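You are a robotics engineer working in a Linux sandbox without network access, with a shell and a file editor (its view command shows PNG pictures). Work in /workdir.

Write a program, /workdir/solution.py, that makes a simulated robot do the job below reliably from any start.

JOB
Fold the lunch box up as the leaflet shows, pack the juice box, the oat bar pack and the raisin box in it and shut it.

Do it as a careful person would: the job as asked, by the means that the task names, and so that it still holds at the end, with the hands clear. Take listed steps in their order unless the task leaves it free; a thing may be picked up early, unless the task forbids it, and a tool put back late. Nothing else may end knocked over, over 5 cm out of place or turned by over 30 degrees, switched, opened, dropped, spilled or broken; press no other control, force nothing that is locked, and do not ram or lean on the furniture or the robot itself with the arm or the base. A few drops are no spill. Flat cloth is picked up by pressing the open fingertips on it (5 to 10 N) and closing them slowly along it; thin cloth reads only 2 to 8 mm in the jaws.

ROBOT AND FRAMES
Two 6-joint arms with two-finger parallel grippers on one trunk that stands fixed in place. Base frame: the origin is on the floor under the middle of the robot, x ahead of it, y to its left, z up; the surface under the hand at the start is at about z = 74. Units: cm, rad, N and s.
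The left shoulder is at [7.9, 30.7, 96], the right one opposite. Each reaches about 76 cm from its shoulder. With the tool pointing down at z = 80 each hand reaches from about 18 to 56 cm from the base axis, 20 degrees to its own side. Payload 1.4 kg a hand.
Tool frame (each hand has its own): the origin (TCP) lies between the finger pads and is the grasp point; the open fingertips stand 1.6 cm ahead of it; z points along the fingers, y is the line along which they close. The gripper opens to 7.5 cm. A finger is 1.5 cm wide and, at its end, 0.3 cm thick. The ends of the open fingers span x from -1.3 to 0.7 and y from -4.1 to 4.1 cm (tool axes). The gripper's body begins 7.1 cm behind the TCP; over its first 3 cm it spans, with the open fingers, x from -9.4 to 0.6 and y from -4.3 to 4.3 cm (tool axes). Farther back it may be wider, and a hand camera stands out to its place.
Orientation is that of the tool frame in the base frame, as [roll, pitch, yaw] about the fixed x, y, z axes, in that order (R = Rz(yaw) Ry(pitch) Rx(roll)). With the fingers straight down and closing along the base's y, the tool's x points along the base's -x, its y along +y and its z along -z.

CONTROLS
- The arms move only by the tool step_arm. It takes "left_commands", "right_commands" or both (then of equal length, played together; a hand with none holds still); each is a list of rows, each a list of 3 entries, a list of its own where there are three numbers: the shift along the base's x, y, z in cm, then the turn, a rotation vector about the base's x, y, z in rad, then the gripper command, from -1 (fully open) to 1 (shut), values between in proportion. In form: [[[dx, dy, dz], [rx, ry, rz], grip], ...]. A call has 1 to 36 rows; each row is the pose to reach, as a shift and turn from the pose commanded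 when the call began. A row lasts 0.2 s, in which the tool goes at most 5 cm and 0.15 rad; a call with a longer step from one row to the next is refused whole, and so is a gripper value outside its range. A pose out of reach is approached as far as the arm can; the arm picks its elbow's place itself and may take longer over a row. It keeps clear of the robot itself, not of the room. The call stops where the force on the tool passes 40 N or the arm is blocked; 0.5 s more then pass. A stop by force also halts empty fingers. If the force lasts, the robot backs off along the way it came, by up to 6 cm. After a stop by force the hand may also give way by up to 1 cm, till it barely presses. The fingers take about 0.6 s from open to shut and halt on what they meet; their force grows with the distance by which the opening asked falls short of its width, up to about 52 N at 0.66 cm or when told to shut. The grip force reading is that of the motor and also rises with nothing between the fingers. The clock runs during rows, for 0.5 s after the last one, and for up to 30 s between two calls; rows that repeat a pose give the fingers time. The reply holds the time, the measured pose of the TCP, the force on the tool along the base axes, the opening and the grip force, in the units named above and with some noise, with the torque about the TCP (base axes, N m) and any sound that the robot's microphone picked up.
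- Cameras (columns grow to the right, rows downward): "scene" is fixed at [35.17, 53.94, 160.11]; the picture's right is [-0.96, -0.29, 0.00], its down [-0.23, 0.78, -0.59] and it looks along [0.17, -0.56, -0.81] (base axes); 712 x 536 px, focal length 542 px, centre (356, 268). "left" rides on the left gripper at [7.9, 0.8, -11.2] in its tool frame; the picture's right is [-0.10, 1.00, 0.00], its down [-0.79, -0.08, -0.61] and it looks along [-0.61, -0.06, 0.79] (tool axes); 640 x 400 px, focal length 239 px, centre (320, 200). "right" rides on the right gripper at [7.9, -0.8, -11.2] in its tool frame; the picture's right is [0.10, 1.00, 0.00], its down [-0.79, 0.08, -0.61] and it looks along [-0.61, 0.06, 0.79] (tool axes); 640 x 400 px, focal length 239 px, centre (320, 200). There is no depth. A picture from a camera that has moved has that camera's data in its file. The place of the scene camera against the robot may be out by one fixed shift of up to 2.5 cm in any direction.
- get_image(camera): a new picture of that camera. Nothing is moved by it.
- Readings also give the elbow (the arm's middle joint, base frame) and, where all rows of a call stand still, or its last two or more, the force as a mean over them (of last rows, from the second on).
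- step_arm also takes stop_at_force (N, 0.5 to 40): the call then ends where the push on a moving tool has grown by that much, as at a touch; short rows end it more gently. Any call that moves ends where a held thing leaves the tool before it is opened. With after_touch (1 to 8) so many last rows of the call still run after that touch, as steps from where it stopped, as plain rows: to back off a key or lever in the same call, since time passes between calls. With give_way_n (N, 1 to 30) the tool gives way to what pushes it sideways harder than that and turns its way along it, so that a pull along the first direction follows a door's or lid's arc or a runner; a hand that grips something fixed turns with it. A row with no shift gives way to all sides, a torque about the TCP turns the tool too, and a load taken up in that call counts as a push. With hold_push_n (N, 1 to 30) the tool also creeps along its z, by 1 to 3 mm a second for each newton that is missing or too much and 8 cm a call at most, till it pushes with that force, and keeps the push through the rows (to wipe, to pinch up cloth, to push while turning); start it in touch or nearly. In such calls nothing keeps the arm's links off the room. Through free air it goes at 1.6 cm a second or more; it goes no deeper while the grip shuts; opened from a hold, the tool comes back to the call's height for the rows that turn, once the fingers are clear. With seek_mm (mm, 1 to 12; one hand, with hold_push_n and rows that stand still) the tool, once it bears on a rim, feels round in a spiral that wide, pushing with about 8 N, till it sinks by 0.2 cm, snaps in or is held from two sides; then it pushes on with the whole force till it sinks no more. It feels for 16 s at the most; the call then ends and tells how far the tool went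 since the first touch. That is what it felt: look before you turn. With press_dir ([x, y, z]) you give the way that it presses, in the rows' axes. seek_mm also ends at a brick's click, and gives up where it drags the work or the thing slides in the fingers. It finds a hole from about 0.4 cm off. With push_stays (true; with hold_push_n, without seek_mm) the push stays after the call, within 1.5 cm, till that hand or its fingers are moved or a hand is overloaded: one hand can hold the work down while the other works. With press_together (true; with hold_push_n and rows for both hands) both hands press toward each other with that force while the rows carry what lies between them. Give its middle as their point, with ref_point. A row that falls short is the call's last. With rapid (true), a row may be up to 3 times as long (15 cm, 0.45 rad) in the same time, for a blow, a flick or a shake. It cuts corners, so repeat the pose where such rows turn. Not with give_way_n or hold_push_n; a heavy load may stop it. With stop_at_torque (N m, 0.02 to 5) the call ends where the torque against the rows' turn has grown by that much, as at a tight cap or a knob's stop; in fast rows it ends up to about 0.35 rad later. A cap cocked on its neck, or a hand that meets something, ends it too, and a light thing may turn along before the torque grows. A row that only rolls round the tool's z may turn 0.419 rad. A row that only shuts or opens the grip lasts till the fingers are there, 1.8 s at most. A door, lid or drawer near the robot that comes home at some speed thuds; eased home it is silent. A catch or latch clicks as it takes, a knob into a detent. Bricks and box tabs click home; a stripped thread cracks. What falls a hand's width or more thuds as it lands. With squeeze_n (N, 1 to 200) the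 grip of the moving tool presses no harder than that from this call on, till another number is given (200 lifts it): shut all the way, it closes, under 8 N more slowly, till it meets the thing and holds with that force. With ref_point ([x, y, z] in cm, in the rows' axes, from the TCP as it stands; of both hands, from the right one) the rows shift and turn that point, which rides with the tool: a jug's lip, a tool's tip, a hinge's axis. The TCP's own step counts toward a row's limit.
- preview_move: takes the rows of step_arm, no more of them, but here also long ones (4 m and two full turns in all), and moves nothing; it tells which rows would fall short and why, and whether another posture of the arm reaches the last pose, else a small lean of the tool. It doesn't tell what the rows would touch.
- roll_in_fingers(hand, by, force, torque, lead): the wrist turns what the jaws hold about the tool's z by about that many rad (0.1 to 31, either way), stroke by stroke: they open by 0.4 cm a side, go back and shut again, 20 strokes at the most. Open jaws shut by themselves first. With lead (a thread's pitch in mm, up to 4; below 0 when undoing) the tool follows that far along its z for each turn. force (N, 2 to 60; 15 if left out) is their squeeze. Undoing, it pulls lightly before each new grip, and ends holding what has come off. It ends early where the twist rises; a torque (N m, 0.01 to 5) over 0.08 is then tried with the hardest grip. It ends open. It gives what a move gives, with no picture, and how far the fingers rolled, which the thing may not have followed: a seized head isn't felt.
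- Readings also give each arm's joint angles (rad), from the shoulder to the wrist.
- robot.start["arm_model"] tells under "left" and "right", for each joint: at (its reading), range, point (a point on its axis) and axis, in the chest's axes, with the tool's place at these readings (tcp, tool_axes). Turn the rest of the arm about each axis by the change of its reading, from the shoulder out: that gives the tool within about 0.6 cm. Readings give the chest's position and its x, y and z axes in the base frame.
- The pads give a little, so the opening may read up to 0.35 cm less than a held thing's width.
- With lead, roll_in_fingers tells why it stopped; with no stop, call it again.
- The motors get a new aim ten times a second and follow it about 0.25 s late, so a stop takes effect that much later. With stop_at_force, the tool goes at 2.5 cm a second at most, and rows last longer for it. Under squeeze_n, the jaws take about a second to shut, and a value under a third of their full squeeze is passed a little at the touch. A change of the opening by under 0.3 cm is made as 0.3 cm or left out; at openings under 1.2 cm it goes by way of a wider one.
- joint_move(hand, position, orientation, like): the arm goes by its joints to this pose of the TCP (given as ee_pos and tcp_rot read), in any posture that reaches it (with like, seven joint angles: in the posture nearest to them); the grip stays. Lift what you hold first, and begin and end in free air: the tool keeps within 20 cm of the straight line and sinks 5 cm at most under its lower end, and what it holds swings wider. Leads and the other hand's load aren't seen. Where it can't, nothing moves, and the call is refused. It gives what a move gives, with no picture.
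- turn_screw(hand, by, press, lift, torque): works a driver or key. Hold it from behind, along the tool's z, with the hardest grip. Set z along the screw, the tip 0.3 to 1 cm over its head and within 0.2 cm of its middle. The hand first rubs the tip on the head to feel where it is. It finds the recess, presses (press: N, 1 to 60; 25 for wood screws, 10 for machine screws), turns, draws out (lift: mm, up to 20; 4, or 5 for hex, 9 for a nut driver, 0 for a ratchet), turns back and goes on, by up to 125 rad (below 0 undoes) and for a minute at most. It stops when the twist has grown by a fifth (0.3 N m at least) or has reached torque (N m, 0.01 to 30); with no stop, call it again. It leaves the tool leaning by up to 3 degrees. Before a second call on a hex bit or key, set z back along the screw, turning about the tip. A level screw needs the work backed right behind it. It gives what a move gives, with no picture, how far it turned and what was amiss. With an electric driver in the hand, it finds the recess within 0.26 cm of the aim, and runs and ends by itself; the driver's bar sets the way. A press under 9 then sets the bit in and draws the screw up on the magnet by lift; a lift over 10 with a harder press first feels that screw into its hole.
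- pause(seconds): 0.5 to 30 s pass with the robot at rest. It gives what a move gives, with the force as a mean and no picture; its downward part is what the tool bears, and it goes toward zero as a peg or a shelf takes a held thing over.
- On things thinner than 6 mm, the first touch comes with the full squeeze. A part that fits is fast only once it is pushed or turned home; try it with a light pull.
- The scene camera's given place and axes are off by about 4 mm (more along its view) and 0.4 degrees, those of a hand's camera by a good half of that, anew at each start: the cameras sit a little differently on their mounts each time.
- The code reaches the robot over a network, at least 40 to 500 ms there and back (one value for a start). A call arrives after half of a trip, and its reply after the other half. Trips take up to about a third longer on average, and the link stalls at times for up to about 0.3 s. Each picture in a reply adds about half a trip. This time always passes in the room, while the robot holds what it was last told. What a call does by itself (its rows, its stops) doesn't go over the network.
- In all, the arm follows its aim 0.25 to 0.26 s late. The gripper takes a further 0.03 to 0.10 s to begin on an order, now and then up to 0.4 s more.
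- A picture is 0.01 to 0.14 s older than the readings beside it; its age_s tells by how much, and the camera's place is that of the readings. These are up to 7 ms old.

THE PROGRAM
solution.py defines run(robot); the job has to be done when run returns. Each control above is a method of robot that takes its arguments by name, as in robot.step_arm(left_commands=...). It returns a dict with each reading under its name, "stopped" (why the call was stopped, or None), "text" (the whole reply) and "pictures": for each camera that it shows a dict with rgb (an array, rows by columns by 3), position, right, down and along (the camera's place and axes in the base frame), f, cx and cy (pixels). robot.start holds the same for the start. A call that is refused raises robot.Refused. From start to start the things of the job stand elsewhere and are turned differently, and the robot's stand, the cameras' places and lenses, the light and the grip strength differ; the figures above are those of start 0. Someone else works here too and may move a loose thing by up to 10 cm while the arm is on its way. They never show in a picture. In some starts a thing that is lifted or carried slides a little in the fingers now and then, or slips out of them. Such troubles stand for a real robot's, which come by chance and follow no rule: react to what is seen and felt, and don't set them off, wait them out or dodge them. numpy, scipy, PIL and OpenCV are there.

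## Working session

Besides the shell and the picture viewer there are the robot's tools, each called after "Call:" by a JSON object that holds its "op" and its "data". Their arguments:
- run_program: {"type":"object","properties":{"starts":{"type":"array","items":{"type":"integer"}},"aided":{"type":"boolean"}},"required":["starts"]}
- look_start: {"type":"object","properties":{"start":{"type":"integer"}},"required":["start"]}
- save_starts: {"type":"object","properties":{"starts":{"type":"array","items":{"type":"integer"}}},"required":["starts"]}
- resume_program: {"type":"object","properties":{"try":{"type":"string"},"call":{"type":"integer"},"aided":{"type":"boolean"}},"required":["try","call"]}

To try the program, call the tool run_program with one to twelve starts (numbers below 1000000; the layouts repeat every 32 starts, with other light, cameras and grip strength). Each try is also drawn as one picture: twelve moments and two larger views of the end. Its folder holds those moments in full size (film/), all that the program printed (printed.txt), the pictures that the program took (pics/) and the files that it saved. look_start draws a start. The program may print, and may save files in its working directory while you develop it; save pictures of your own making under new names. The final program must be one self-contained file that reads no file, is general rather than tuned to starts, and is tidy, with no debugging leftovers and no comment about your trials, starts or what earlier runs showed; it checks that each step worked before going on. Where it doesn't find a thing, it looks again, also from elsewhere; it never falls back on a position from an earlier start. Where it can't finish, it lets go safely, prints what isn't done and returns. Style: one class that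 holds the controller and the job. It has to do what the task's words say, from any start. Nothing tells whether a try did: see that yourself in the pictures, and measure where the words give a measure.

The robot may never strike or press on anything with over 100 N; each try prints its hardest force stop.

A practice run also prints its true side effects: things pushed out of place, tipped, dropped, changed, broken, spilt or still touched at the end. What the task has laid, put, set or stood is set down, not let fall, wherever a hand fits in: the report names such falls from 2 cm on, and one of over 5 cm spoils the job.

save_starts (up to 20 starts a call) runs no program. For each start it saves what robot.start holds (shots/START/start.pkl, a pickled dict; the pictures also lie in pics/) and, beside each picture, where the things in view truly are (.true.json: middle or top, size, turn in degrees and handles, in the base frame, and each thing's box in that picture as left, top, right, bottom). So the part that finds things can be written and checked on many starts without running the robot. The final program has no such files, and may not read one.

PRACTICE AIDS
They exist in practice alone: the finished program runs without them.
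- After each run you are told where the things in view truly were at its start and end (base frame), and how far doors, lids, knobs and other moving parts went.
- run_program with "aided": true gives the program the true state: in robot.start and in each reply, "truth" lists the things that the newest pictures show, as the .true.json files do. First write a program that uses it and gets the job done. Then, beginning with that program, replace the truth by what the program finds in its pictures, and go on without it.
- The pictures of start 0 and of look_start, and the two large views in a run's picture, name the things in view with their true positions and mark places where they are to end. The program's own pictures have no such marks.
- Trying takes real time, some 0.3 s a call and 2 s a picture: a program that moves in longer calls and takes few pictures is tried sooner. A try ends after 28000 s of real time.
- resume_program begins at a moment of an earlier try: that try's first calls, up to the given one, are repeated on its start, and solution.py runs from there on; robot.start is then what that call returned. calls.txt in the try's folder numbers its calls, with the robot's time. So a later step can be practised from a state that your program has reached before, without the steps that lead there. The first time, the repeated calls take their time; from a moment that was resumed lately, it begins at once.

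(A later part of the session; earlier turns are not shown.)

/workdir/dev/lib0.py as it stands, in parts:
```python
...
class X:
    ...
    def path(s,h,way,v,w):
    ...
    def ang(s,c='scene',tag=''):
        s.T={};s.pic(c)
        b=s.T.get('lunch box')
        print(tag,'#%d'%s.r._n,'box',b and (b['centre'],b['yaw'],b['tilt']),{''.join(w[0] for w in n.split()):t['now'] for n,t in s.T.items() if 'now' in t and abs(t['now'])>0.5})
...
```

```bash
cd /workdir
cat > dev/vis.py <<'E'
import numpy as np, cv2
from scipy.spatial.transform import Rotation as Rot
TABLE=74.0
def mirrored(half): return half+[(-u,v) for u,v in half[::-1]]
def flipped(poly,su,sv): return [(su*u,sv*v) for u,v in poly]
EAR=[(8.8,6.47),(14.7,6.47),(14.7,10.9),(13.85,12.4),(8.8,12.4)]
WING=[(8.25,13.2),(9.5,13.7),(11,15.2),(12.5,17.3),(13.7,19.9),(13.7,23.3),(8.25,25.4)]
# name: parent, hinge point, outward direction, outline
PANELS={'floor':(None,(0,0),(0,1),mirrored([(8.6,-6.7),(8.6,6.7)]))}
for s,n in((-1,'left'),(1,'right')):
    PANELS[n+' side']=('floor',(8.6*s,0),(s,0),flipped([(8.6,-6.47),(14.8,-6.47),(14.8,6.47),(8.6,6.47)],s,1))
    for t,m in((-1,'front'),(1,'back')):
        PANELS[f'{n} {m} ear']=(n+' side',(0,6.47*t),(0,t),flipped(EAR,s,t))
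PANELS['front wall']=('floor',(0,-6.7),(0,-1),mirrored([(8.6,-12.92),(8.6,-6.7)]))
PANELS['wall top']=('front wall',(0,-12.92),(0,-1),mirrored([(8.4,-13.39),(8.4,-12.92)]))
PANELS['inner wall']=('wall top',(0,-13.39),(0,-1),mirrored([(8.2,-19.5),(8.35,-13.39)]))
PANELS['back wall']=('floor',(0,6.7),(0,1),mirrored([(8.6,6.7),(8.6,12.91)]))
PANELS['lid']=('back wall',(0,12.91),(0,1),mirrored([(8.25,12.91),(8.25,25.61)]))
for s,n in((-1,'left'),(1,'right')):
    PANELS[n+' lid wing']=('lid',(8.25*s,0),(s,0),flipped(WING,s,1))
PANELS['lid flap']=('lid',(0,25.61),(0,1),mirrored([(7.85,25.61),(6.7,31.2)]))
NAMES=list(PANELS);IDX={n:i for i,n in enumerate(NAMES)}
def frames(ang):
    R=np.zeros((len(NAMES),3,3));T=np.zeros((len(NAMES),3));R[0]=np.eye(3);T[0,2]=.08
    for i,(parent,h,o,_) in enumerate(PANELS.values()):
        if parent:
            j=IDX[parent];a=np.radians(ang[i]);K=np.array([[0,0,-o[0]],[0,0,-o[1]],[o[0],o[1],0.]])
            r=np.eye(3)+np.sin(a)*K+(1-np.cos(a))*K@K;h=np.array([*h,0.])
            R[i]=R[j]@r;T[i]=T[j]+R[j]@(h-r@h)
    return R,T
def samples(step=.6):
    out=[];planes=[]
    for i,(n,(parent,h,o,poly)) in enumerate(PANELS.items()):
        P=np.array(poly,float);c=P.mean(0);rows=[]
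        hinges=[(IDX[m],np.array(v[1]),np.array(v[2])) for m,v in PANELS.items() if v[0] and(m==n or v[0]==n)]
        for a,b in zip(P,np.roll(P,-1,0)):
            L=np.linalg.norm(b-a);t=(b-a)/L;nn=np.array([-t[1],t[0]]);nn*=np.sign(nn@(c-a));rows.append([*nn,-nn@a])
            on=[k for k,hh,oo in hinges if abs((a-hh)@oo)+abs((b-hh)@oo)<.01]
            if on and on[0]!=i: continue
            m=max(1,int(L/step))
            for f in(np.arange(m)+.5)/m: out.append([i,bool(on),*(a+f*(b-a)),*t,*nn])
        planes.append(np.array(rows))
    for s in(-1,1):
        for u in np.arange(3.2,6.4,.4): out.append([0,2,s*u,-6.25,1,0,0,1])
    return np.array(out),planes
SMP,PLANES=samples()
PI=SMP[:,0].astype(int);KIND=SMP[:,1].astype(int)
def model_points(ang):
    R,T=frames(ang);r=R[PI][:,:,:2]
    return np.einsum('nij,nj->ni',r,SMP[:,2:4])+T[PI],np.einsum('nij,nj->ni',r,SMP[:,4:6])
def visible(ang,P,eye):
    R,T=frames(ang);ok=(KIND!=1)|(np.abs(ang[PI])>30);D=np.linalg.norm(P-eye,axis=1)
    for i,pl in enumerate(PLANES):
        e=R[i].T@(eye-T[i]);p=(P-T[i])@R[i]
        t=e[2]/(e[2]-p[:,2]+1e-9);x=e[:2]+t[:,None]*(p[:,:2]-e[:2])
        ok&=~((t>0)&((1-t)*D>.35)&((x@pl[:,:2].T+pl[:,2]).min(1)>-.03)&(PI!=i))
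    return ok
def project(cam,eye,axes,P):
    q=(P-eye)@axes;z=np.maximum(q[...,2:],1.)
    return q[...,:2]/z*cam['f']+[cam['cx']-.5,cam['cy']-.5]
def fields(rgb):
    im=cv2.GaussianBlur(rgb.astype(np.float32),(0,0),.7);L=np.log(im+10)
    lum=L.mean(2);warm=L[...,0]-L[...,2]
    a=np.zeros_like(lum);b=a.copy()
    for ch,w in((lum,1.),(warm,.6)):
        gx=cv2.Scharr(ch,-1,1,0)*w/32;gy=cv2.Scharr(ch,-1,0,1)*w/32
        a+=gx*gx-gy*gy;b+=2*gx*gy
    F=cv2.GaussianBlur(np.dstack([a,b]),(0,0),1.0);E=np.linalg.norm(F,axis=2)+1e-12
    return F/E[...,None],np.sqrt(E),lum,warm
def look(M,xy):
    return cv2.remap(M,xy[...,0].astype(np.float32),xy[...,1].astype(np.float32),cv2.INTER_LINEAR,borderValue=0)
def fit(cam,pose,pivot,ang,x0,C,free=(),rng=np.random.default_rng(0),dbg=None):
    """x = [turn about pivot, shift, angles of the free creases]"""
    O,E,lum,warm=fields(cam['rgb']);free=list(free)
    Rb=Rot.from_euler('z',pose[2]).as_matrix();tb=np.array([pose[0],pose[1],TABLE])
    axes0=np.array([cam['right'],cam['down'],cam['along']]).T;eye0=np.array(cam['position'])
    card=(cv2.GaussianBlur(warm,(0,0),1.)>.33).astype(np.uint8)
    dark=((lum<np.log(85))&(np.abs(warm-.08)<.22)).astype(np.uint8);dark=cv2.morphologyEx(dark,cv2.MORPH_OPEN,np.ones((5,5)))
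    use=cv2.dilate(card,np.ones((7,7)))*(1-cv2.dilate(dark,np.ones((9,9))))
    S=(E*E/(E*E+.025**2)*use).astype(np.float32)
    def view(x):
        r=Rot.from_rotvec(x[...,:3]).as_matrix()
        return (r@(eye0-pivot)+pivot+x[...,3:6]-tb)@Rb,Rb.T@r@axes0
    def angles(x): a=np.array(ang,float);a[free]=x[6:];return a
    def lines(x,keep=None):
        eye,axes=view(x);P,Tn=model_points(angles(x))
        p=project(cam,eye,axes,P);t=project(cam,eye,axes,P+.3*Tn)-p;ln=np.linalg.norm(t,axis=1)+1e-9
        if keep is None:
            h,w=S.shape;keep=visible(angles(x),P,eye)&(p[:,0]>2)&(p[:,1]>2)&(p[:,0]<w-3)&(p[:,1]<h-3)&(ln>.25)
        return p[keep],(t/ln[:,None])[keep][:,::-1]*[1,-1],keep
    def jac(x,p,n,keep):
        return np.array([((lines(x+d,keep)[0]-p)*n).sum(1)/1e-3 for d in np.eye(len(x))*1e-3]).T
    x=np.array(x0,float);W=np.linalg.inv(C)
    # coarse: sampling on the blurred orientation field
    Cc=C.copy()
    for blur in(7,5,4,3,2):
        p,n,keep=lines(x)
        if len(p)<20: return None
        J=jac(x,p,n,keep);F=cv2.GaussianBlur(O*S[...,None],(0,0),blur)*(blur/2)
        ks=np.arange(-60,61);prof=(look(F,p[:,None]+ks[None,:,None]*n[:,None])*np.c_[n[:,0]**2-n[:,1]**2,2*n[:,0]*n[:,1]][:,None]).sum(2)
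        m=np.zeros(len(x))
        for it in range(3):
            d=rng.multivariate_normal(m,Cc,1500);k=np.clip(np.rint(d@J.T).astype(int)+60,0,120)
            e=x+d-x0;sc=prof[np.arange(len(p)),k].sum(1)-1.0*np.einsum('ni,ij,nj->n',e,W,e)
            top=d[np.argsort(-sc)[:100]];m=top[:30].mean(0);Cc=.8*np.cov(top.T)+.25*Cc
        x=x+m
    for reach in(5,4,3,2.5,2,2):
        p,n,keep=lines(x)
        if len(p)<20: return None
        J=jac(x,p,n,keep);ks=np.arange(-8,8.1,.5);xy=p[:,None]+ks[None,:,None]*n[:,None]
        al=np.clip((look(O,xy)*np.c_[n[:,0]**2-n[:,1]**2,2*n[:,0]*n[:,1]][:,None]).sum(2),0,1)**3
        e=look(E,xy);peak=(e>=np.roll(e,1,1))&(e>np.roll(e,-1,1));peak[:,[0,-1]]=False
        sc=look(S,xy)*al*peak*np.exp(-.5*(ks/reach)**2);k=sc.argmax(1);i=np.arange(len(p));w0=sc[i,k]
        l,c,r=e[i,k-1],e[i,k],e[i,(k+1)%len(ks)];res=ks[k]+.25*np.clip((l-r)/np.minimum(l-2*c+r,-1e-9),-1,1)
        d=np.zeros(len(x))
        for it in range(4):
            w=w0/(1+((res-J@d)/(reach/2.5))**2)/2.5**2
            H=J.T@(J*w[:,None]);d=np.linalg.solve(H+W,J.T@(w*res)-W@(x-x0))
        x=x+d;good=(w0>.3)&(np.abs(res-J@d)<1.6)
    seen=look(1-cv2.dilate(dark,np.ones((9,9))),p[None])[0]>0
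    if dbg is not None:
        im=cv2.resize(cam['rgb'],None,fx=dbg,fy=dbg)
        for q,g,s in zip(lines(x,keep)[0],good,seen): cv2.circle(im,tuple(np.rint((q+.5)*dbg-.5).astype(int)),1,(0,255,0) if g else(255,0,0) if s else (0,0,255),-1)
    else: im=None
    return dict(x=x,H=H,good=good.sum(),seen=seen.sum(),rms=np.sqrt(np.mean((res-J@d)[good]**2)),im=im,view=view(x),res=res-J@d,keep=keep,ok=good)
E
cat > dev/t1.py <<'E'
import pickle,sys,time;sys.path.insert(0,'dev')
from vis import *
np.set_printoptions(precision=2,suppress=True,linewidth=200)
poses=pickle.load(open('dev/poses.pkl','rb'));ims=[];out={}
for s in[6,22]:
  L=pickle.load(open(f'runs/012_start{s}/log.pkl','rb'));out[s]=[]
  for e in L:
    if e['kind']!='pic':continue
    c=e['cam'];pv=np.array(e['r'][c+'_ee_pos']) if c!='scene' else np.array(e['pic']['position'])
    C=np.diag([.05]*3+[.6]*3)**2 if c!='scene' else np.diag([.007]*3+[1.5]*3)**2
    t=time.time();f=fit(e['pic'],poses[s],pv,np.zeros(15),np.zeros(6),C,dbg=1)
    if f is None: continue
    if s==6:print(c[0],np.degrees(f['x'][:3]).round(1),f['x'][3:],f['good'],f['seen'],round(f['rms'],2),np.array(e['r'].get(c+'_joint angles',[0]*7))[[0,1,3,4,5,6]])
    if c!='scene':ims.append(f['im'])
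    out[s].append((e,f))
print(time.time()-t)
pickle.dump(out,open('dev/cal.pkl','wb'))
cv2.imwrite('dev/v.png',np.vstack([np.hstack(ims[i:i+3]) for i in(0,16)])[...,::-1])
E
python3 dev/t1.py
```

```text
s [ 0.1  0.  -0.1] [-0.19  1.   -0.28] 170 207 0.68 [0 0 0 0 0 0]
l [0.8 2.6 0.4] [-0.2  -0.18 -0.5 ] 106 135 0.58 [0.02 0.37 2.04 0.57 1.42 1.38]
l [2.3 1.2 0.4] [ 0.27  0.48 -0.56] 132 149 0.67 [ 0.68  0.75  1.32  0.91  1.8  -1.5 ]
l [ 1.8  2.1 -0.1] [-0.12  0.38 -0.22] 154 177 0.58 [ 0.31  0.45  1.82  0.8   1.37 -0.23]
l [3.2 0.9 1. ] [ 0.25  0.56 -0.8 ] 103 144 0.63 [ 0.86  0.25  2.02  0.36  1.58 -0.68]
l [1.5 2.2 0.3] [-0.19  0.13 -0.44] 149 162 0.49 [ 0.21  0.75  1.26  0.91  1.11 -0.82]
l [2.6 0.7 0.9] [-0.07  0.59 -1.05] 107 125 0.64 [0.72 0.56 1.59 0.54 1.72 0.91]
l [2.5 0.5 0.6] [ 0.51  0.77 -0.61] 124 163 0.53 [ 0.96  0.1   2.37  0.34  1.85 -1.29]
l [2.3 1.4 0.4] [-0.19  0.81 -0.57] 102 110 0.59 [0.65 0.59 1.44 0.72 1.59 0.02]
l [ 0.5  2.7 -0.3] [-0.22  0.27 -0.39] 177 199 0.5 [0.09 0.19 2.14 0.68 1.18 0.71]
l [2.7 0.2 0.6] [-0.07  0.79 -0.7 ] 130 150 0.65 [0.85 0.91 0.92 1.23 1.69 0.74]
l [ 1.1  2.2 -0.1] [-0.22  0.44 -0.43] 158 180 0.52 [0.29 0.28 1.97 0.84 1.33 1.37]
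l [2.1 0.9 0.4] [ 0.19  0.37 -0.49] 94 116 0.63 [ 0.68  0.63  1.58  0.56  1.88 -1.52]
l [1.4 1.7 0. ] [-0.1   0.1  -0.26] 151 198 0.55 [ 0.33  0.73  1.25  1.08  1.67 -0.78]
l [2.3 0.6 0.5] [ 0.17  0.89 -0.43] 105 133 0.56 [ 0.7   0.77  1.26  0.94  1.43 -1.67]
r [-4.5  0.9  2.4] [ 0.47 -1.01 -1.47] 104 145 0.42 [ 1.05  0.94  0.95  1.04  1.48 -0.74]
r [-3.6  0.9  4. ] [-0.36 -0.89 -0.66] 52 66 0.64 [0.6  0.98 0.95 0.92 1.84 1.45]
r [-2.8  2.1  2.5] [ 0.26 -0.67 -1.06] 156 181 0.62 [0.55 0.9  1.06 0.99 1.45 0.23]
r [-5.4  1.1  2.2] [ 0.6  -1.05 -1.73] 149 192 0.57 [ 1.07  0.54  1.84  0.31  1.81 -1.07]
r [-6.1  1.6  1.2] [ 0.31 -0.47 -1.37] 104 133 0.53 [0.87 1.11 0.64 0.92 1.73 0.63]
r [-3.1  1.9  2.4] [ 0.56 -0.76 -1.02] 221 269 0.57 [0.72 0.61 1.52 0.85 1.3  0.28]
r [-4.2  1.5  2.4] [ 0.57 -1.03 -1.24] 105 136 0.41 [ 1.03  1.04  0.85  1.2   1.61 -0.68]
r [-4.   1.8  2.4] [ 0.6  -0.97 -1.1 ] 96 159 0.55 [ 0.99  0.84  1.26  0.96  1.67 -0.29]
r [-3.6  1.8  2.6] [ 0.24 -0.51 -0.75] 165 196 0.62 [ 0.78  0.71  1.28  1.14  1.57 -0.48]
r [-4.3  1.5  2.3] [ 0.31 -0.96 -1.08] 161 191 0.57 [ 0.99  0.87  1.07  1.19  1.58 -1.25]
r [-3.4  2.2  2.5] [-0.2  -0.74 -0.84] 157 202 0.53 [ 0.6   0.86  1.21  0.95  1.46 -1.55]
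r [-4.4  1.5  2.6] [ 0.19 -0.94 -1.2 ] 127 177 0.46 [ 1.02  0.79  1.27  1.04  1.58 -1.22]
r [-4.5  1.4  2.3] [ 0.59 -0.93 -1.28] 138 181 0.57 [0.96 0.89 0.99 0.97 1.65 0.01]
r [-4.4  1.5  2.7] [-0.22 -0.7  -1.16] 140 216 0.65 [ 0.74  0.68  1.44  0.74  1.45 -1.49]
l [2.1 1.5 0.3] [ 0.03  0.73 -0.48] 121 189 0.61 [ 0.55  0.47  1.96  0.46  1.51 -0.22]
l [2.  1.4 0.4] [ 0.09  0.69 -0.39] 94 143 0.61 [ 0.55  0.59  2.    0.29  1.51 -0.22]
l [1.9 1.4 0.1] [-0.01  0.49 -0.22] 93 148 0.58 [ 0.54  0.59  2.01  0.28  1.49 -0.23]
l [2.1 1.2 0.4] [ 0.12  0.88 -0.22] 84 138 0.57 [ 0.57  0.61  1.97  0.33  1.54 -0.21]
l [2.1 1.2 0.1] [-0.01  0.62 -0.14] 83 142 0.54 [ 0.56  0.61  1.97  0.32  1.54 -0.21]
l [2.1 1.5 0.1] [-0.06  0.61 -0.53] 113 175 0.58 [ 0.56  0.48  1.96  0.45  1.52 -0.22]
0.30822205543518066
```

View /workdir/dev/v.png

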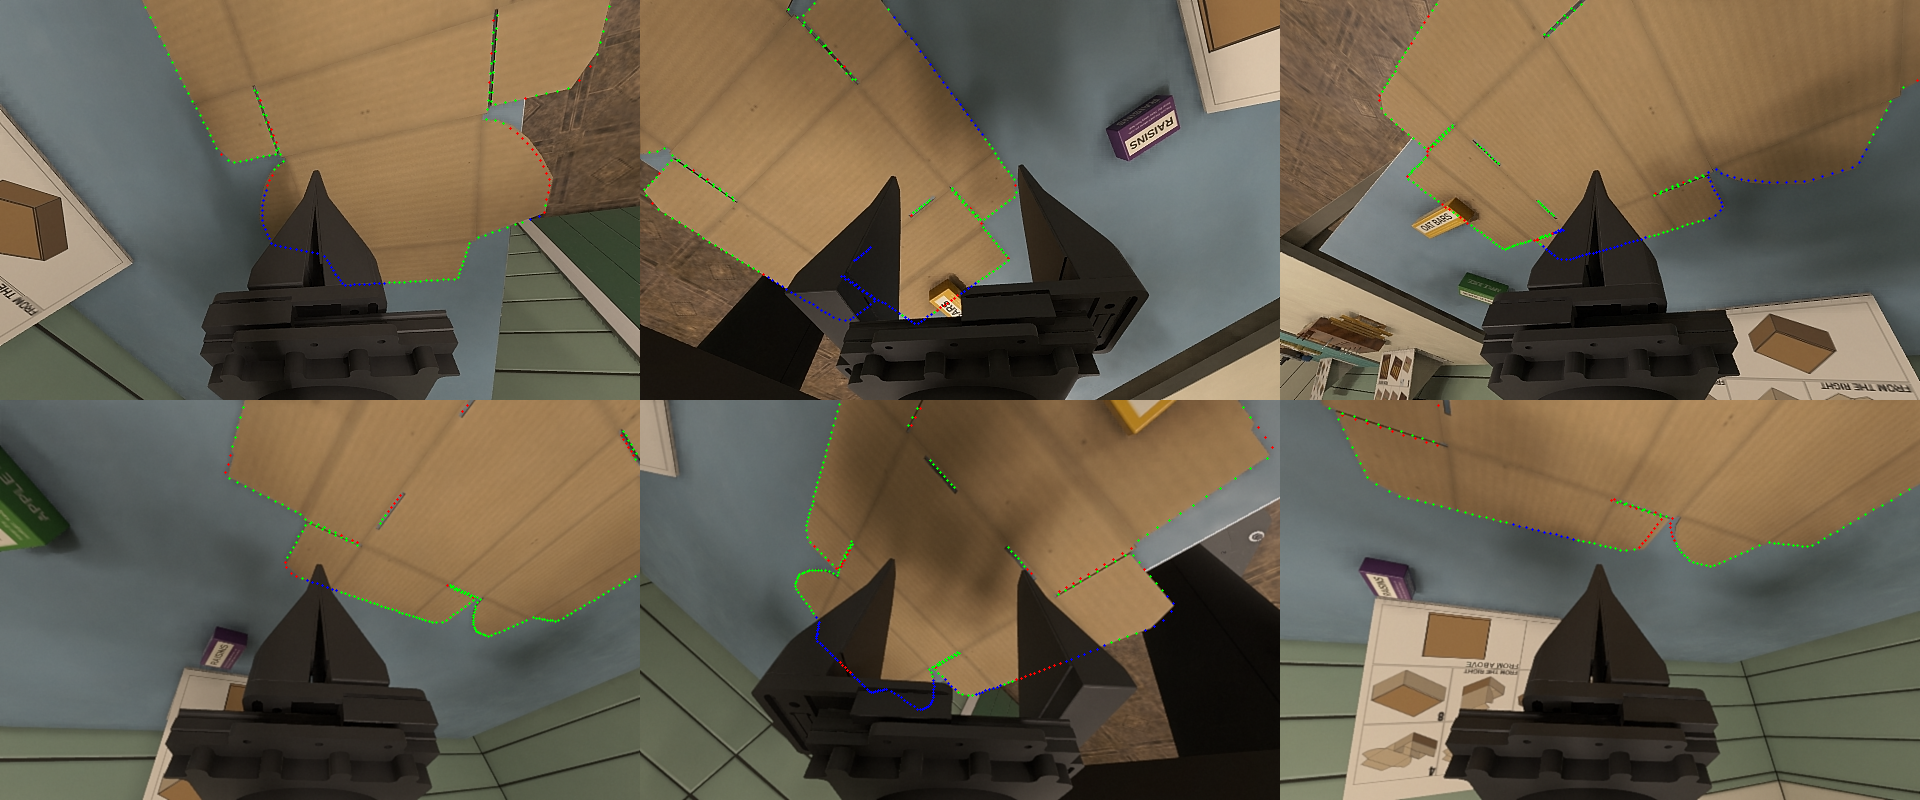

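```bash
cd /workdir; cat > dev/t2.py <<'E'
import pickle,sys,time;sys.path.insert(0,'dev')
from vis import *
out=pickle.load(open('dev/cal.pkl','rb'));S=30
u,v=np.meshgrid(np.arange(0,16,1/S),np.arange(32,-21,-1/S))
acc=np.zeros(u.shape+(3,));ws=np.zeros(u.shape)
for s in out:
  for e,f in out[s]:
    if e['cam']=='scene':continue
    eye,axes=f['view'];im=e['pic']['rgb'].astype(np.float32)
    L=np.log(im+10);dark=((L.mean(2)<np.log(85))&(np.abs(L[...,0]-L[...,2]-.13)<.17)).astype(np.uint8);ok=1-cv2.dilate(cv2.morphologyEx(dark,cv2.MORPH_OPEN,np.ones((5,5))),np.ones((9,9)))
    for sg in(1,-1):
        P=np.stack([u*sg,v,0*u+.1],-1);xy=project(e['pic'],eye,axes,P);z=(P-eye)@axes[:,2];D=np.linalg.norm(P-eye,axis=2)
        w=look(ok.astype('f'),xy)*(z>3)*(20/D)**8
        acc+=look(im,xy)*w[...,None];ws+=w
im=(acc/(ws[...,None]+1e-9)).astype(np.uint8)
px=lambda p:(int(round(p[0]*S)),int(round((32-p[1])*S)))
for n,(_,_,_,poly) in PANELS.items():
    for p in poly: cv2.circle(im,px(p),2,(255,0,0),-1)
for a in range(0,16):
    for b in range(-20,32): im[px((a,b))[::-1]]=0 if (a%5 or b%5) else 255
cv2.imwrite('dev/v.png',np.hstack([im[:795],im[795:1590]])[...,::-1])
g=np.log(im[...,0]+10.)-np.log(im[...,2]+10.)
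def cross(line,co):
    m=(np.median(line[:8])+np.median(line[-8:]))/2;k=np.argmax((line>m)!=(line[0]>m));return round(co[k-1]+(co[k]-co[k-1])*(m-line[k-1])/(line[k]-line[k-1]),2)
def row(vv,a,b): r=int((32-vv)*S)+1;return cross(g[r,int(a*S):int(b*S)],u[0,int(a*S):int(b*S)])
def col(uu,a,b): c=int(uu*S)+1;return cross(g[int((32-b)*S):int((32-a)*S),c],v[int((32-b)*S):int((32-a)*S),0])
print('side',[row(t,14,15.6) for t in(-10,-8,-5,0,5,8,10)],'chamfer',[row(t,13.2,15.4) for t in(11,11.5,12)])
print('earend',[col(t,11.8,13) for t in(11,13)],[col(t,-13.2,-11.8) for t in(10,13)])
print('inner',[col(t,-20.3,-18.7) for t in(1,2.5,4,5,6,7.5)],[row(t,7.5,9.2) for t in(-13.3,-14,-16,-18.5)])
print('wing',[(t,row(t,c-1,c+1)) for t,c in((14,9.8),(15,10.8),(16,11.6),(17,12.2),(18,12.8),(19,13.3),(20,13.7),(21,13.7),(23,13.7))],[(t,col(t,23,25.6)) for t in(10,12,13)])
print('flap',[col(t,30.4,31.9) for t in(1,5)],[(t,row(t,6,8.6)) for t in(26.5,28,30.5)])
E
python3 dev/t2.py
```

```text
side [np.float64(14.68), np.float64(14.67), np.float64(14.8), np.float64(14.78), np.float64(14.8), np.float64(14.67), np.float64(14.69)] chamfer [np.float64(14.41), np.float64(14.14), np.float64(13.91)]
earend [np.float64(12.4), np.float64(12.44)] [np.float64(-12.38), np.float64(-12.42)]
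inner [np.float64(-19.5), np.float64(-19.5), np.float64(-19.65), np.float64(-19.64), np.float64(-19.61), np.float64(-19.42)] [np.float64(8.43), np.float64(8.35), np.float64(8.27), np.float64(8.16)]
wing [(14, np.float64(9.94)), (15, np.float64(11.01)), (16, np.float64(11.82)), (17, np.float64(12.48)), (18, np.float64(12.99)), (19, np.float64(13.49)), (20, np.float64(13.76)), (21, np.float64(13.77)), (23, np.float64(13.78))] [(10, np.float64(24.61)), (12, np.float64(23.86)), (13, np.float64(23.49))]
flap [np.float64(31.19), np.float64(31.2)] [(26.5, np.float64(7.7)), (28, np.float64(7.34)), (30.5, np.float64(6.8))]
```

View /workdir/dev/v.png

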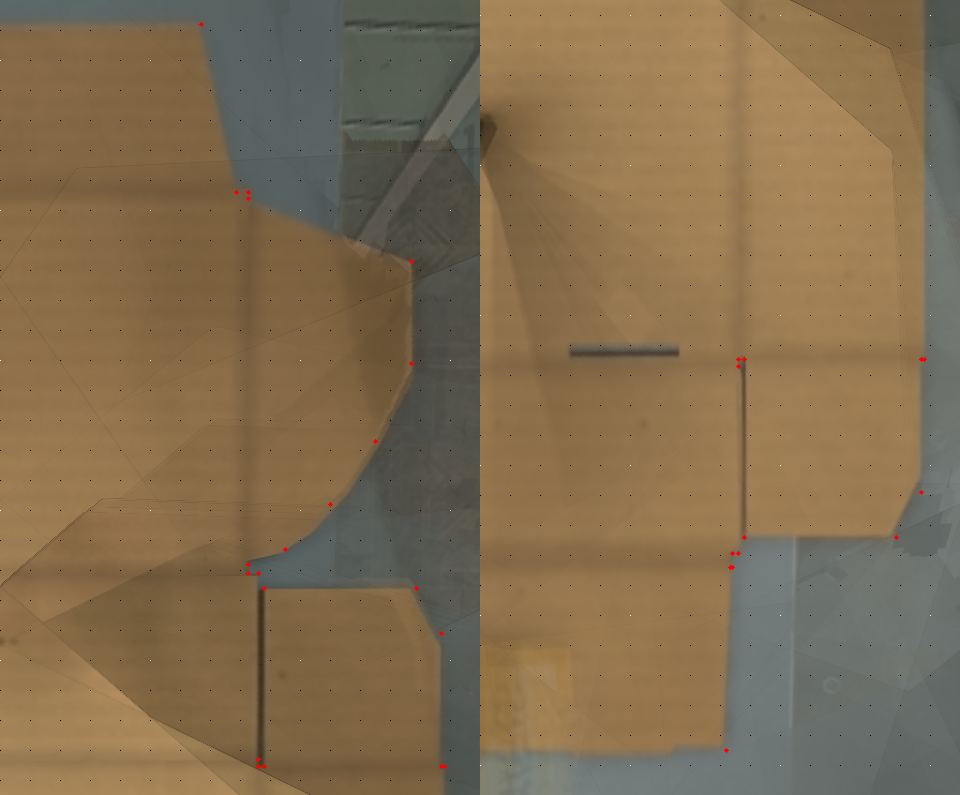

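```bash
cd /workdir && ls . dev runs && cat dev/kin.py && cat dev/lib0.py
```

```text
.:
dev
mk
mont
pics
runs
shots
solution.py
start0

dev:
cal.pkl
e1.py
e2.py
e3.py
e4.py
e5.py
geo0.py
kin.py
lib0.py
poses.pkl
scenes0.png
scenes1.png
scenes2.png
scenes3.png
stiff.py
t1.py
t2.py
top.py
v.png
vis.py

runs:
003_start6
004_start6
005_start6
006_start17
007_start17
008_start17
009_start17
010_start6
011_start6
012_start22
012_start6
import numpy as np
from scipy.spatial.transform import Rotation as Rot
LO=np.array([-2.583,-1.536,0.035,-1.536,0.035,-2.059]);HI=np.array([3.019,2.059,3.054,1.536,3.107,2.059])
L1=26.4;L2=np.hypot(24.5,6.0);A2=np.arctan2(6.0,24.5)
def Rz(a): c,s=np.cos(a),np.sin(a);return np.array([[c,-s,0],[s,c,0],[0,0,1.]])
def Ry(a): c,s=np.cos(a),np.sin(a);return np.array([[c,0,s],[0,1.,0],[-s,0,c]])
def Rx(a): c,s=np.cos(a),np.sin(a);return np.array([[1.,0,0],[0,c,-s],[0,s,c]])
T0=np.array([[0,0,1.],[0,1,0],[-1,0,0]])
def fk(h,q):
    s=1 if h=='left' else -1
    R=Rz(-s*q[0]);p=np.array([6,30*s,96.])+R@[2,0,0];pts=[p]
    R=R@Ry(q[1]);p=p+R@[0,0,26.4];pts.append(p)
    R=R@Ry(q[2]-np.pi/2);p=p+R@[24.5,0,6];pts.append(p)
    R=R@Ry(q[3]);p=p+R@[7.4,0,0];pts.append(p)
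    R=R@Rz(s*(q[4]-np.pi/2))@Rx(-s*q[5]);p=p+R@[16.63,0,-4.4]
    return p,R@T0,pts
def ik(h,p,R):
    """returns q (may be outside limits) and reach margin in cm"""
    s=1 if h=='left' else -1
    W=np.asarray(p)-16.63*R[:,2]-4.4*R[:,0]
    d=W-[6,30*s,96.];az=np.arctan2(d[1],d[0]);r=np.hypot(d[0],d[1])-2
    Rl=Rz(-az)@R@T0.T
    z=Rl[:,0]
    pitch=np.arctan2(-z[2],z[0]);yaw=np.arcsin(np.clip(z[1],-1,1))
    M=(Ry(pitch)@Rz(yaw)).T@Rl;roll=np.arctan2(M[2,1],M[1,1])
    a=r-7.4*np.cos(pitch);b=d[2]+7.4*np.sin(pitch);D=np.hypot(a,b)
    margin=L1+L2-D
    D=min(D,L1+L2-1e-6)
    al=np.arccos(np.clip((L1*L1+D*D-L2*L2)/(2*L1*D),-1,1));be=np.arccos(np.clip((L1*L1+L2*L2-D*D)/(2*L1*L2),-1,1))
    q1=np.pi/2-(np.arctan2(b,a)+al)
    q2=np.pi-be+A2
    q3=pitch-q1-(q2-np.pi/2)
    return np.array([-s*az,q1,q2,q3,np.pi/2+s*yaw,-s*roll]),margin
if __name__=='__main__':
    q=np.array([-0.349,0.466,1.384,1.29,1.583,-0.347]);p,R,_=fk('left',q);print(p,Rot.from_matrix(R).as_euler('xyz'),ik('left',p,R))
    q=np.array([0.538,0.274,1.405,1.456,1.266,0.536]);p,R,_=fk('right',q);print(p,Rot.from_matrix(R).as_euler('xyz'),ik('right',p,R))
import numpy as np, time, json
from scipy.spatial.transform import Rotation as Rot
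from PIL import Image
np.set_printoptions(precision=2,suppress=True,linewidth=200)
LO=np.array([-2.583,-1.536,0.035,-1.536,0.035,-2.059]);HI=np.array([3.019,2.059,3.054,1.536,3.107,2.059])
L1=26.4;L2=np.hypot(24.5,6.0);A2=np.arctan2(6.0,24.5)
def Rz(a): c,s=np.cos(a),np.sin(a);return np.array([[c,-s,0],[s,c,0],[0,0,1.]])
def Ry(a): c,s=np.cos(a),np.sin(a);return np.array([[c,0,s],[0,1.,0],[-s,0,c]])
def Rx(a): c,s=np.cos(a),np.sin(a);return np.array([[1.,0,0],[0,c,-s],[0,s,c]])
T0=np.array([[0,0,1.],[0,1,0],[-1,0,0]])
def fk(h,q):
    s=1 if h=='left' else -1
    R=Rz(-s*q[0]);p=np.array([6,30*s,96.])+R@[2,0,0];pts=[p]
    R=R@Ry(q[1]);p=p+R@[0,0,26.4];pts.append(p)
    R=R@Ry(q[2]-np.pi/2);p=p+R@[24.5,0,6];pts.append(p)
    R=R@Ry(q[3]);p=p+R@[7.4,0,0];pts.append(p)
    R=R@Rz(s*(q[4]-np.pi/2))@Rx(-s*q[5]);p=p+R@[16.63,0,-4.4]
    return p,R@T0,pts
def ik(h,p,R):
    """returns q (may be outside limits) and reach margin in cm"""
    s=1 if h=='left' else -1
    W=np.asarray(p)-16.63*R[:,2]-4.4*R[:,0]
    d=W-[6,30*s,96.];az=np.arctan2(d[1],d[0]);r=np.hypot(d[0],d[1])-2
    Rl=Rz(-az)@R@T0.T
    z=Rl[:,0]
    pitch=np.arctan2(-z[2],z[0]);yaw=np.arcsin(np.clip(z[1],-1,1))
    M=(Ry(pitch)@Rz(yaw)).T@Rl;roll=np.arctan2(M[2,1],M[1,1])
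    a=r-7.4*np.cos(pitch);b=d[2]+7.4*np.sin(pitch);D=np.hypot(a,b)
    margin=L1+L2-D
    D=min(D,L1+L2-1e-6)
    al=np.arccos(np.clip((L1*L1+D*D-L2*L2)/(2*L1*D),-1,1));be=np.arccos(np.clip((L1*L1+L2*L2-D*D)/(2*L1*L2),-1,1))
    q1=np.pi/2-(np.arctan2(b,a)+al)
    q2=np.pi-be+A2
    q3=pitch-q1-(q2-np.pi/2)
    return np.array([-s*az,q1,q2,q3,np.pi/2+s*yaw,-s*roll]),margin
DOWN=np.diag([-1.,1,-1])
def rad(a): return np.radians(a)
def tool(yaw,lean_az=0,lean=0):
    """yaw: heading of the tool's -x (deg); the fingers point `lean` degrees from straight down towards azimuth lean_az"""
    ax=np.array([np.sin(rad(lean_az)),-np.cos(rad(lean_az)),0])
    return Rot.from_rotvec(ax*rad(lean)).as_matrix()@Rz(rad(yaw))@DOWN
class X:
    def __init__(s,robot,cmd=None):
        s.r=robot;s.last=robot.start;s.T={}
        s.cmd={h:s.meas(h) for h in('left','right')} if 'left_ee_pos' in robot.start else {}
        s.grip={'left':-1,'right':-1}
        s.note(robot.start);s.log=[]
    def note(s,r):
        if 'left_ee_pos' in r: s.last=r
        for t in r.get('truth',[]) or []: s.T[t['name'].replace('lunch box ','')]=t
        return r
    def meas(s,h):
        return np.array(s.last[h+'_ee_pos']),Rot.from_euler('xyz',s.last[h+'_tcp_rot']).as_matrix()
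    def path(s,h,way,v,w):
        p,R=s.cmd[h];g=s.grip[h];out=[]
        for item in way:
            p1=p if item[0] is None else np.array(item[0],float);R1=R if len(item)<2 or item[1] is None else item[1];g1=g if len(item)<3 else item[2]
            rv=Rot.from_matrix(R1@R.T).as_rotvec()
            n=max(1,int(np.ceil(max(np.linalg.norm(p1-p)/v,np.linalg.norm(rv)/w))))
            for i in range(1,n+1): out.append((p+(p1-p)*i/n,Rot.from_rotvec(rv*i/n).as_matrix()@R,g+(g1-g)*i/n))
            p,R,g=p1,R1,g1
        return out
    def go(s,left=None,right=None,v=4.,w=0.14,**kw):
        P={h:s.path(h,x,v,w) for h,x in(('left',left),('right',right)) if x}
        n=max(map(len,P.values()))
        for h in P: P[h]+=[P[h][-1]]*(n-len(P[h]))
        for h in P:
            for p,R,g in P[h][::3]+P[h][-1:]:
                q,m=ik(h,p,R)
                if m<0 or (q<LO).any() or (q>HI).any(): print('  IK!',h,p,q,round(m,1));break
        for k in range(0,n,36):
            a={}
            for h in P:
                p0,R0=s.cmd[h]
                a[h+'_commands']=[[(p-p0).tolist(),Rot.from_matrix(R@R0.T).as_rotvec().tolist(),float(g)] for p,R,g in P[h][k:k+36]]
            r=s.note(s.r.step_arm(**a,**kw))
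            for h in P:
                p,R,g=P[h][k:k+36][-1];s.cmd[h]=(p,R);s.grip[h]=g
            extra={k:v for k,v in r.items() if not(k.startswith(('left_','right_','chest','left joints','right joints')) or k in('text','time','pictures','truth')) and v}
            if extra: print('  ',extra)
            s.log.append(dict(kind='move',cmd=dict(s.cmd),r={k:v for k,v in r.items() if k not in('text','truth','pictures')}))
            if r['stopped']:
                for h in P: s.cmd[h]=s.meas(h)
                break
        return r
    def jm(s,h,p,R):
        s.note(s.r.joint_move(hand=h,position=list(map(float,p)),orientation=Rot.from_matrix(R).as_euler('xyz').tolist()));s.cmd[h]=(np.array(p,float),R)
    def st(s,h,tag=''):
        p,R=s.meas(h);pc,Rc=s.cmd[h]
        print(tag,h[0],'cmd',pc,'err',p-pc,'rot',np.degrees(Rot.from_matrix(R@Rc.T).as_rotvec()).round(1),'F',s.last[h+'_wrist_force'],'w',s.last[h+'_gripper_width'])
    def pic(s,c):
        r=s.note(s.r.get_image(camera=c));d=r['pictures'][c]
        s.log.append(dict(kind='pic',cam=c,pic=d,truth=dict(s.T),r={k:v for k,v in s.last.items() if k not in('text','truth','pictures')}))
        return d
    def save(s):
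        import pickle;pickle.dump(s.log,open('log.pkl','wb'))
    def ang(s,c='scene',tag=''):
        s.T={};s.pic(c)
        b=s.T.get('lunch box')
        print(tag,'#%d'%s.r._n,'box',b and (b['centre'],b['yaw'],b['tilt']),{''.join(w[0] for w in n.split()):t['now'] for n,t in s.T.items() if 'now' in t and abs(t['now'])>0.5})
    def frame(s):
        b=s.T['lunch box'];s.c=np.array(b['centre'][:2]+[74.]);s.yaw=b['yaw'];s.Rb=Rz(rad(s.yaw))
    def B(s,u,v,w): return s.c+s.Rb@[u,v,w]
    def tl(s,yaw,az=0,lean=0): return tool(s.yaw+yaw,s.yaw+az,lean)
def tip(p,R,y=0,x=-0.3): return np.array(p)-R@[x,y,1.6]
```

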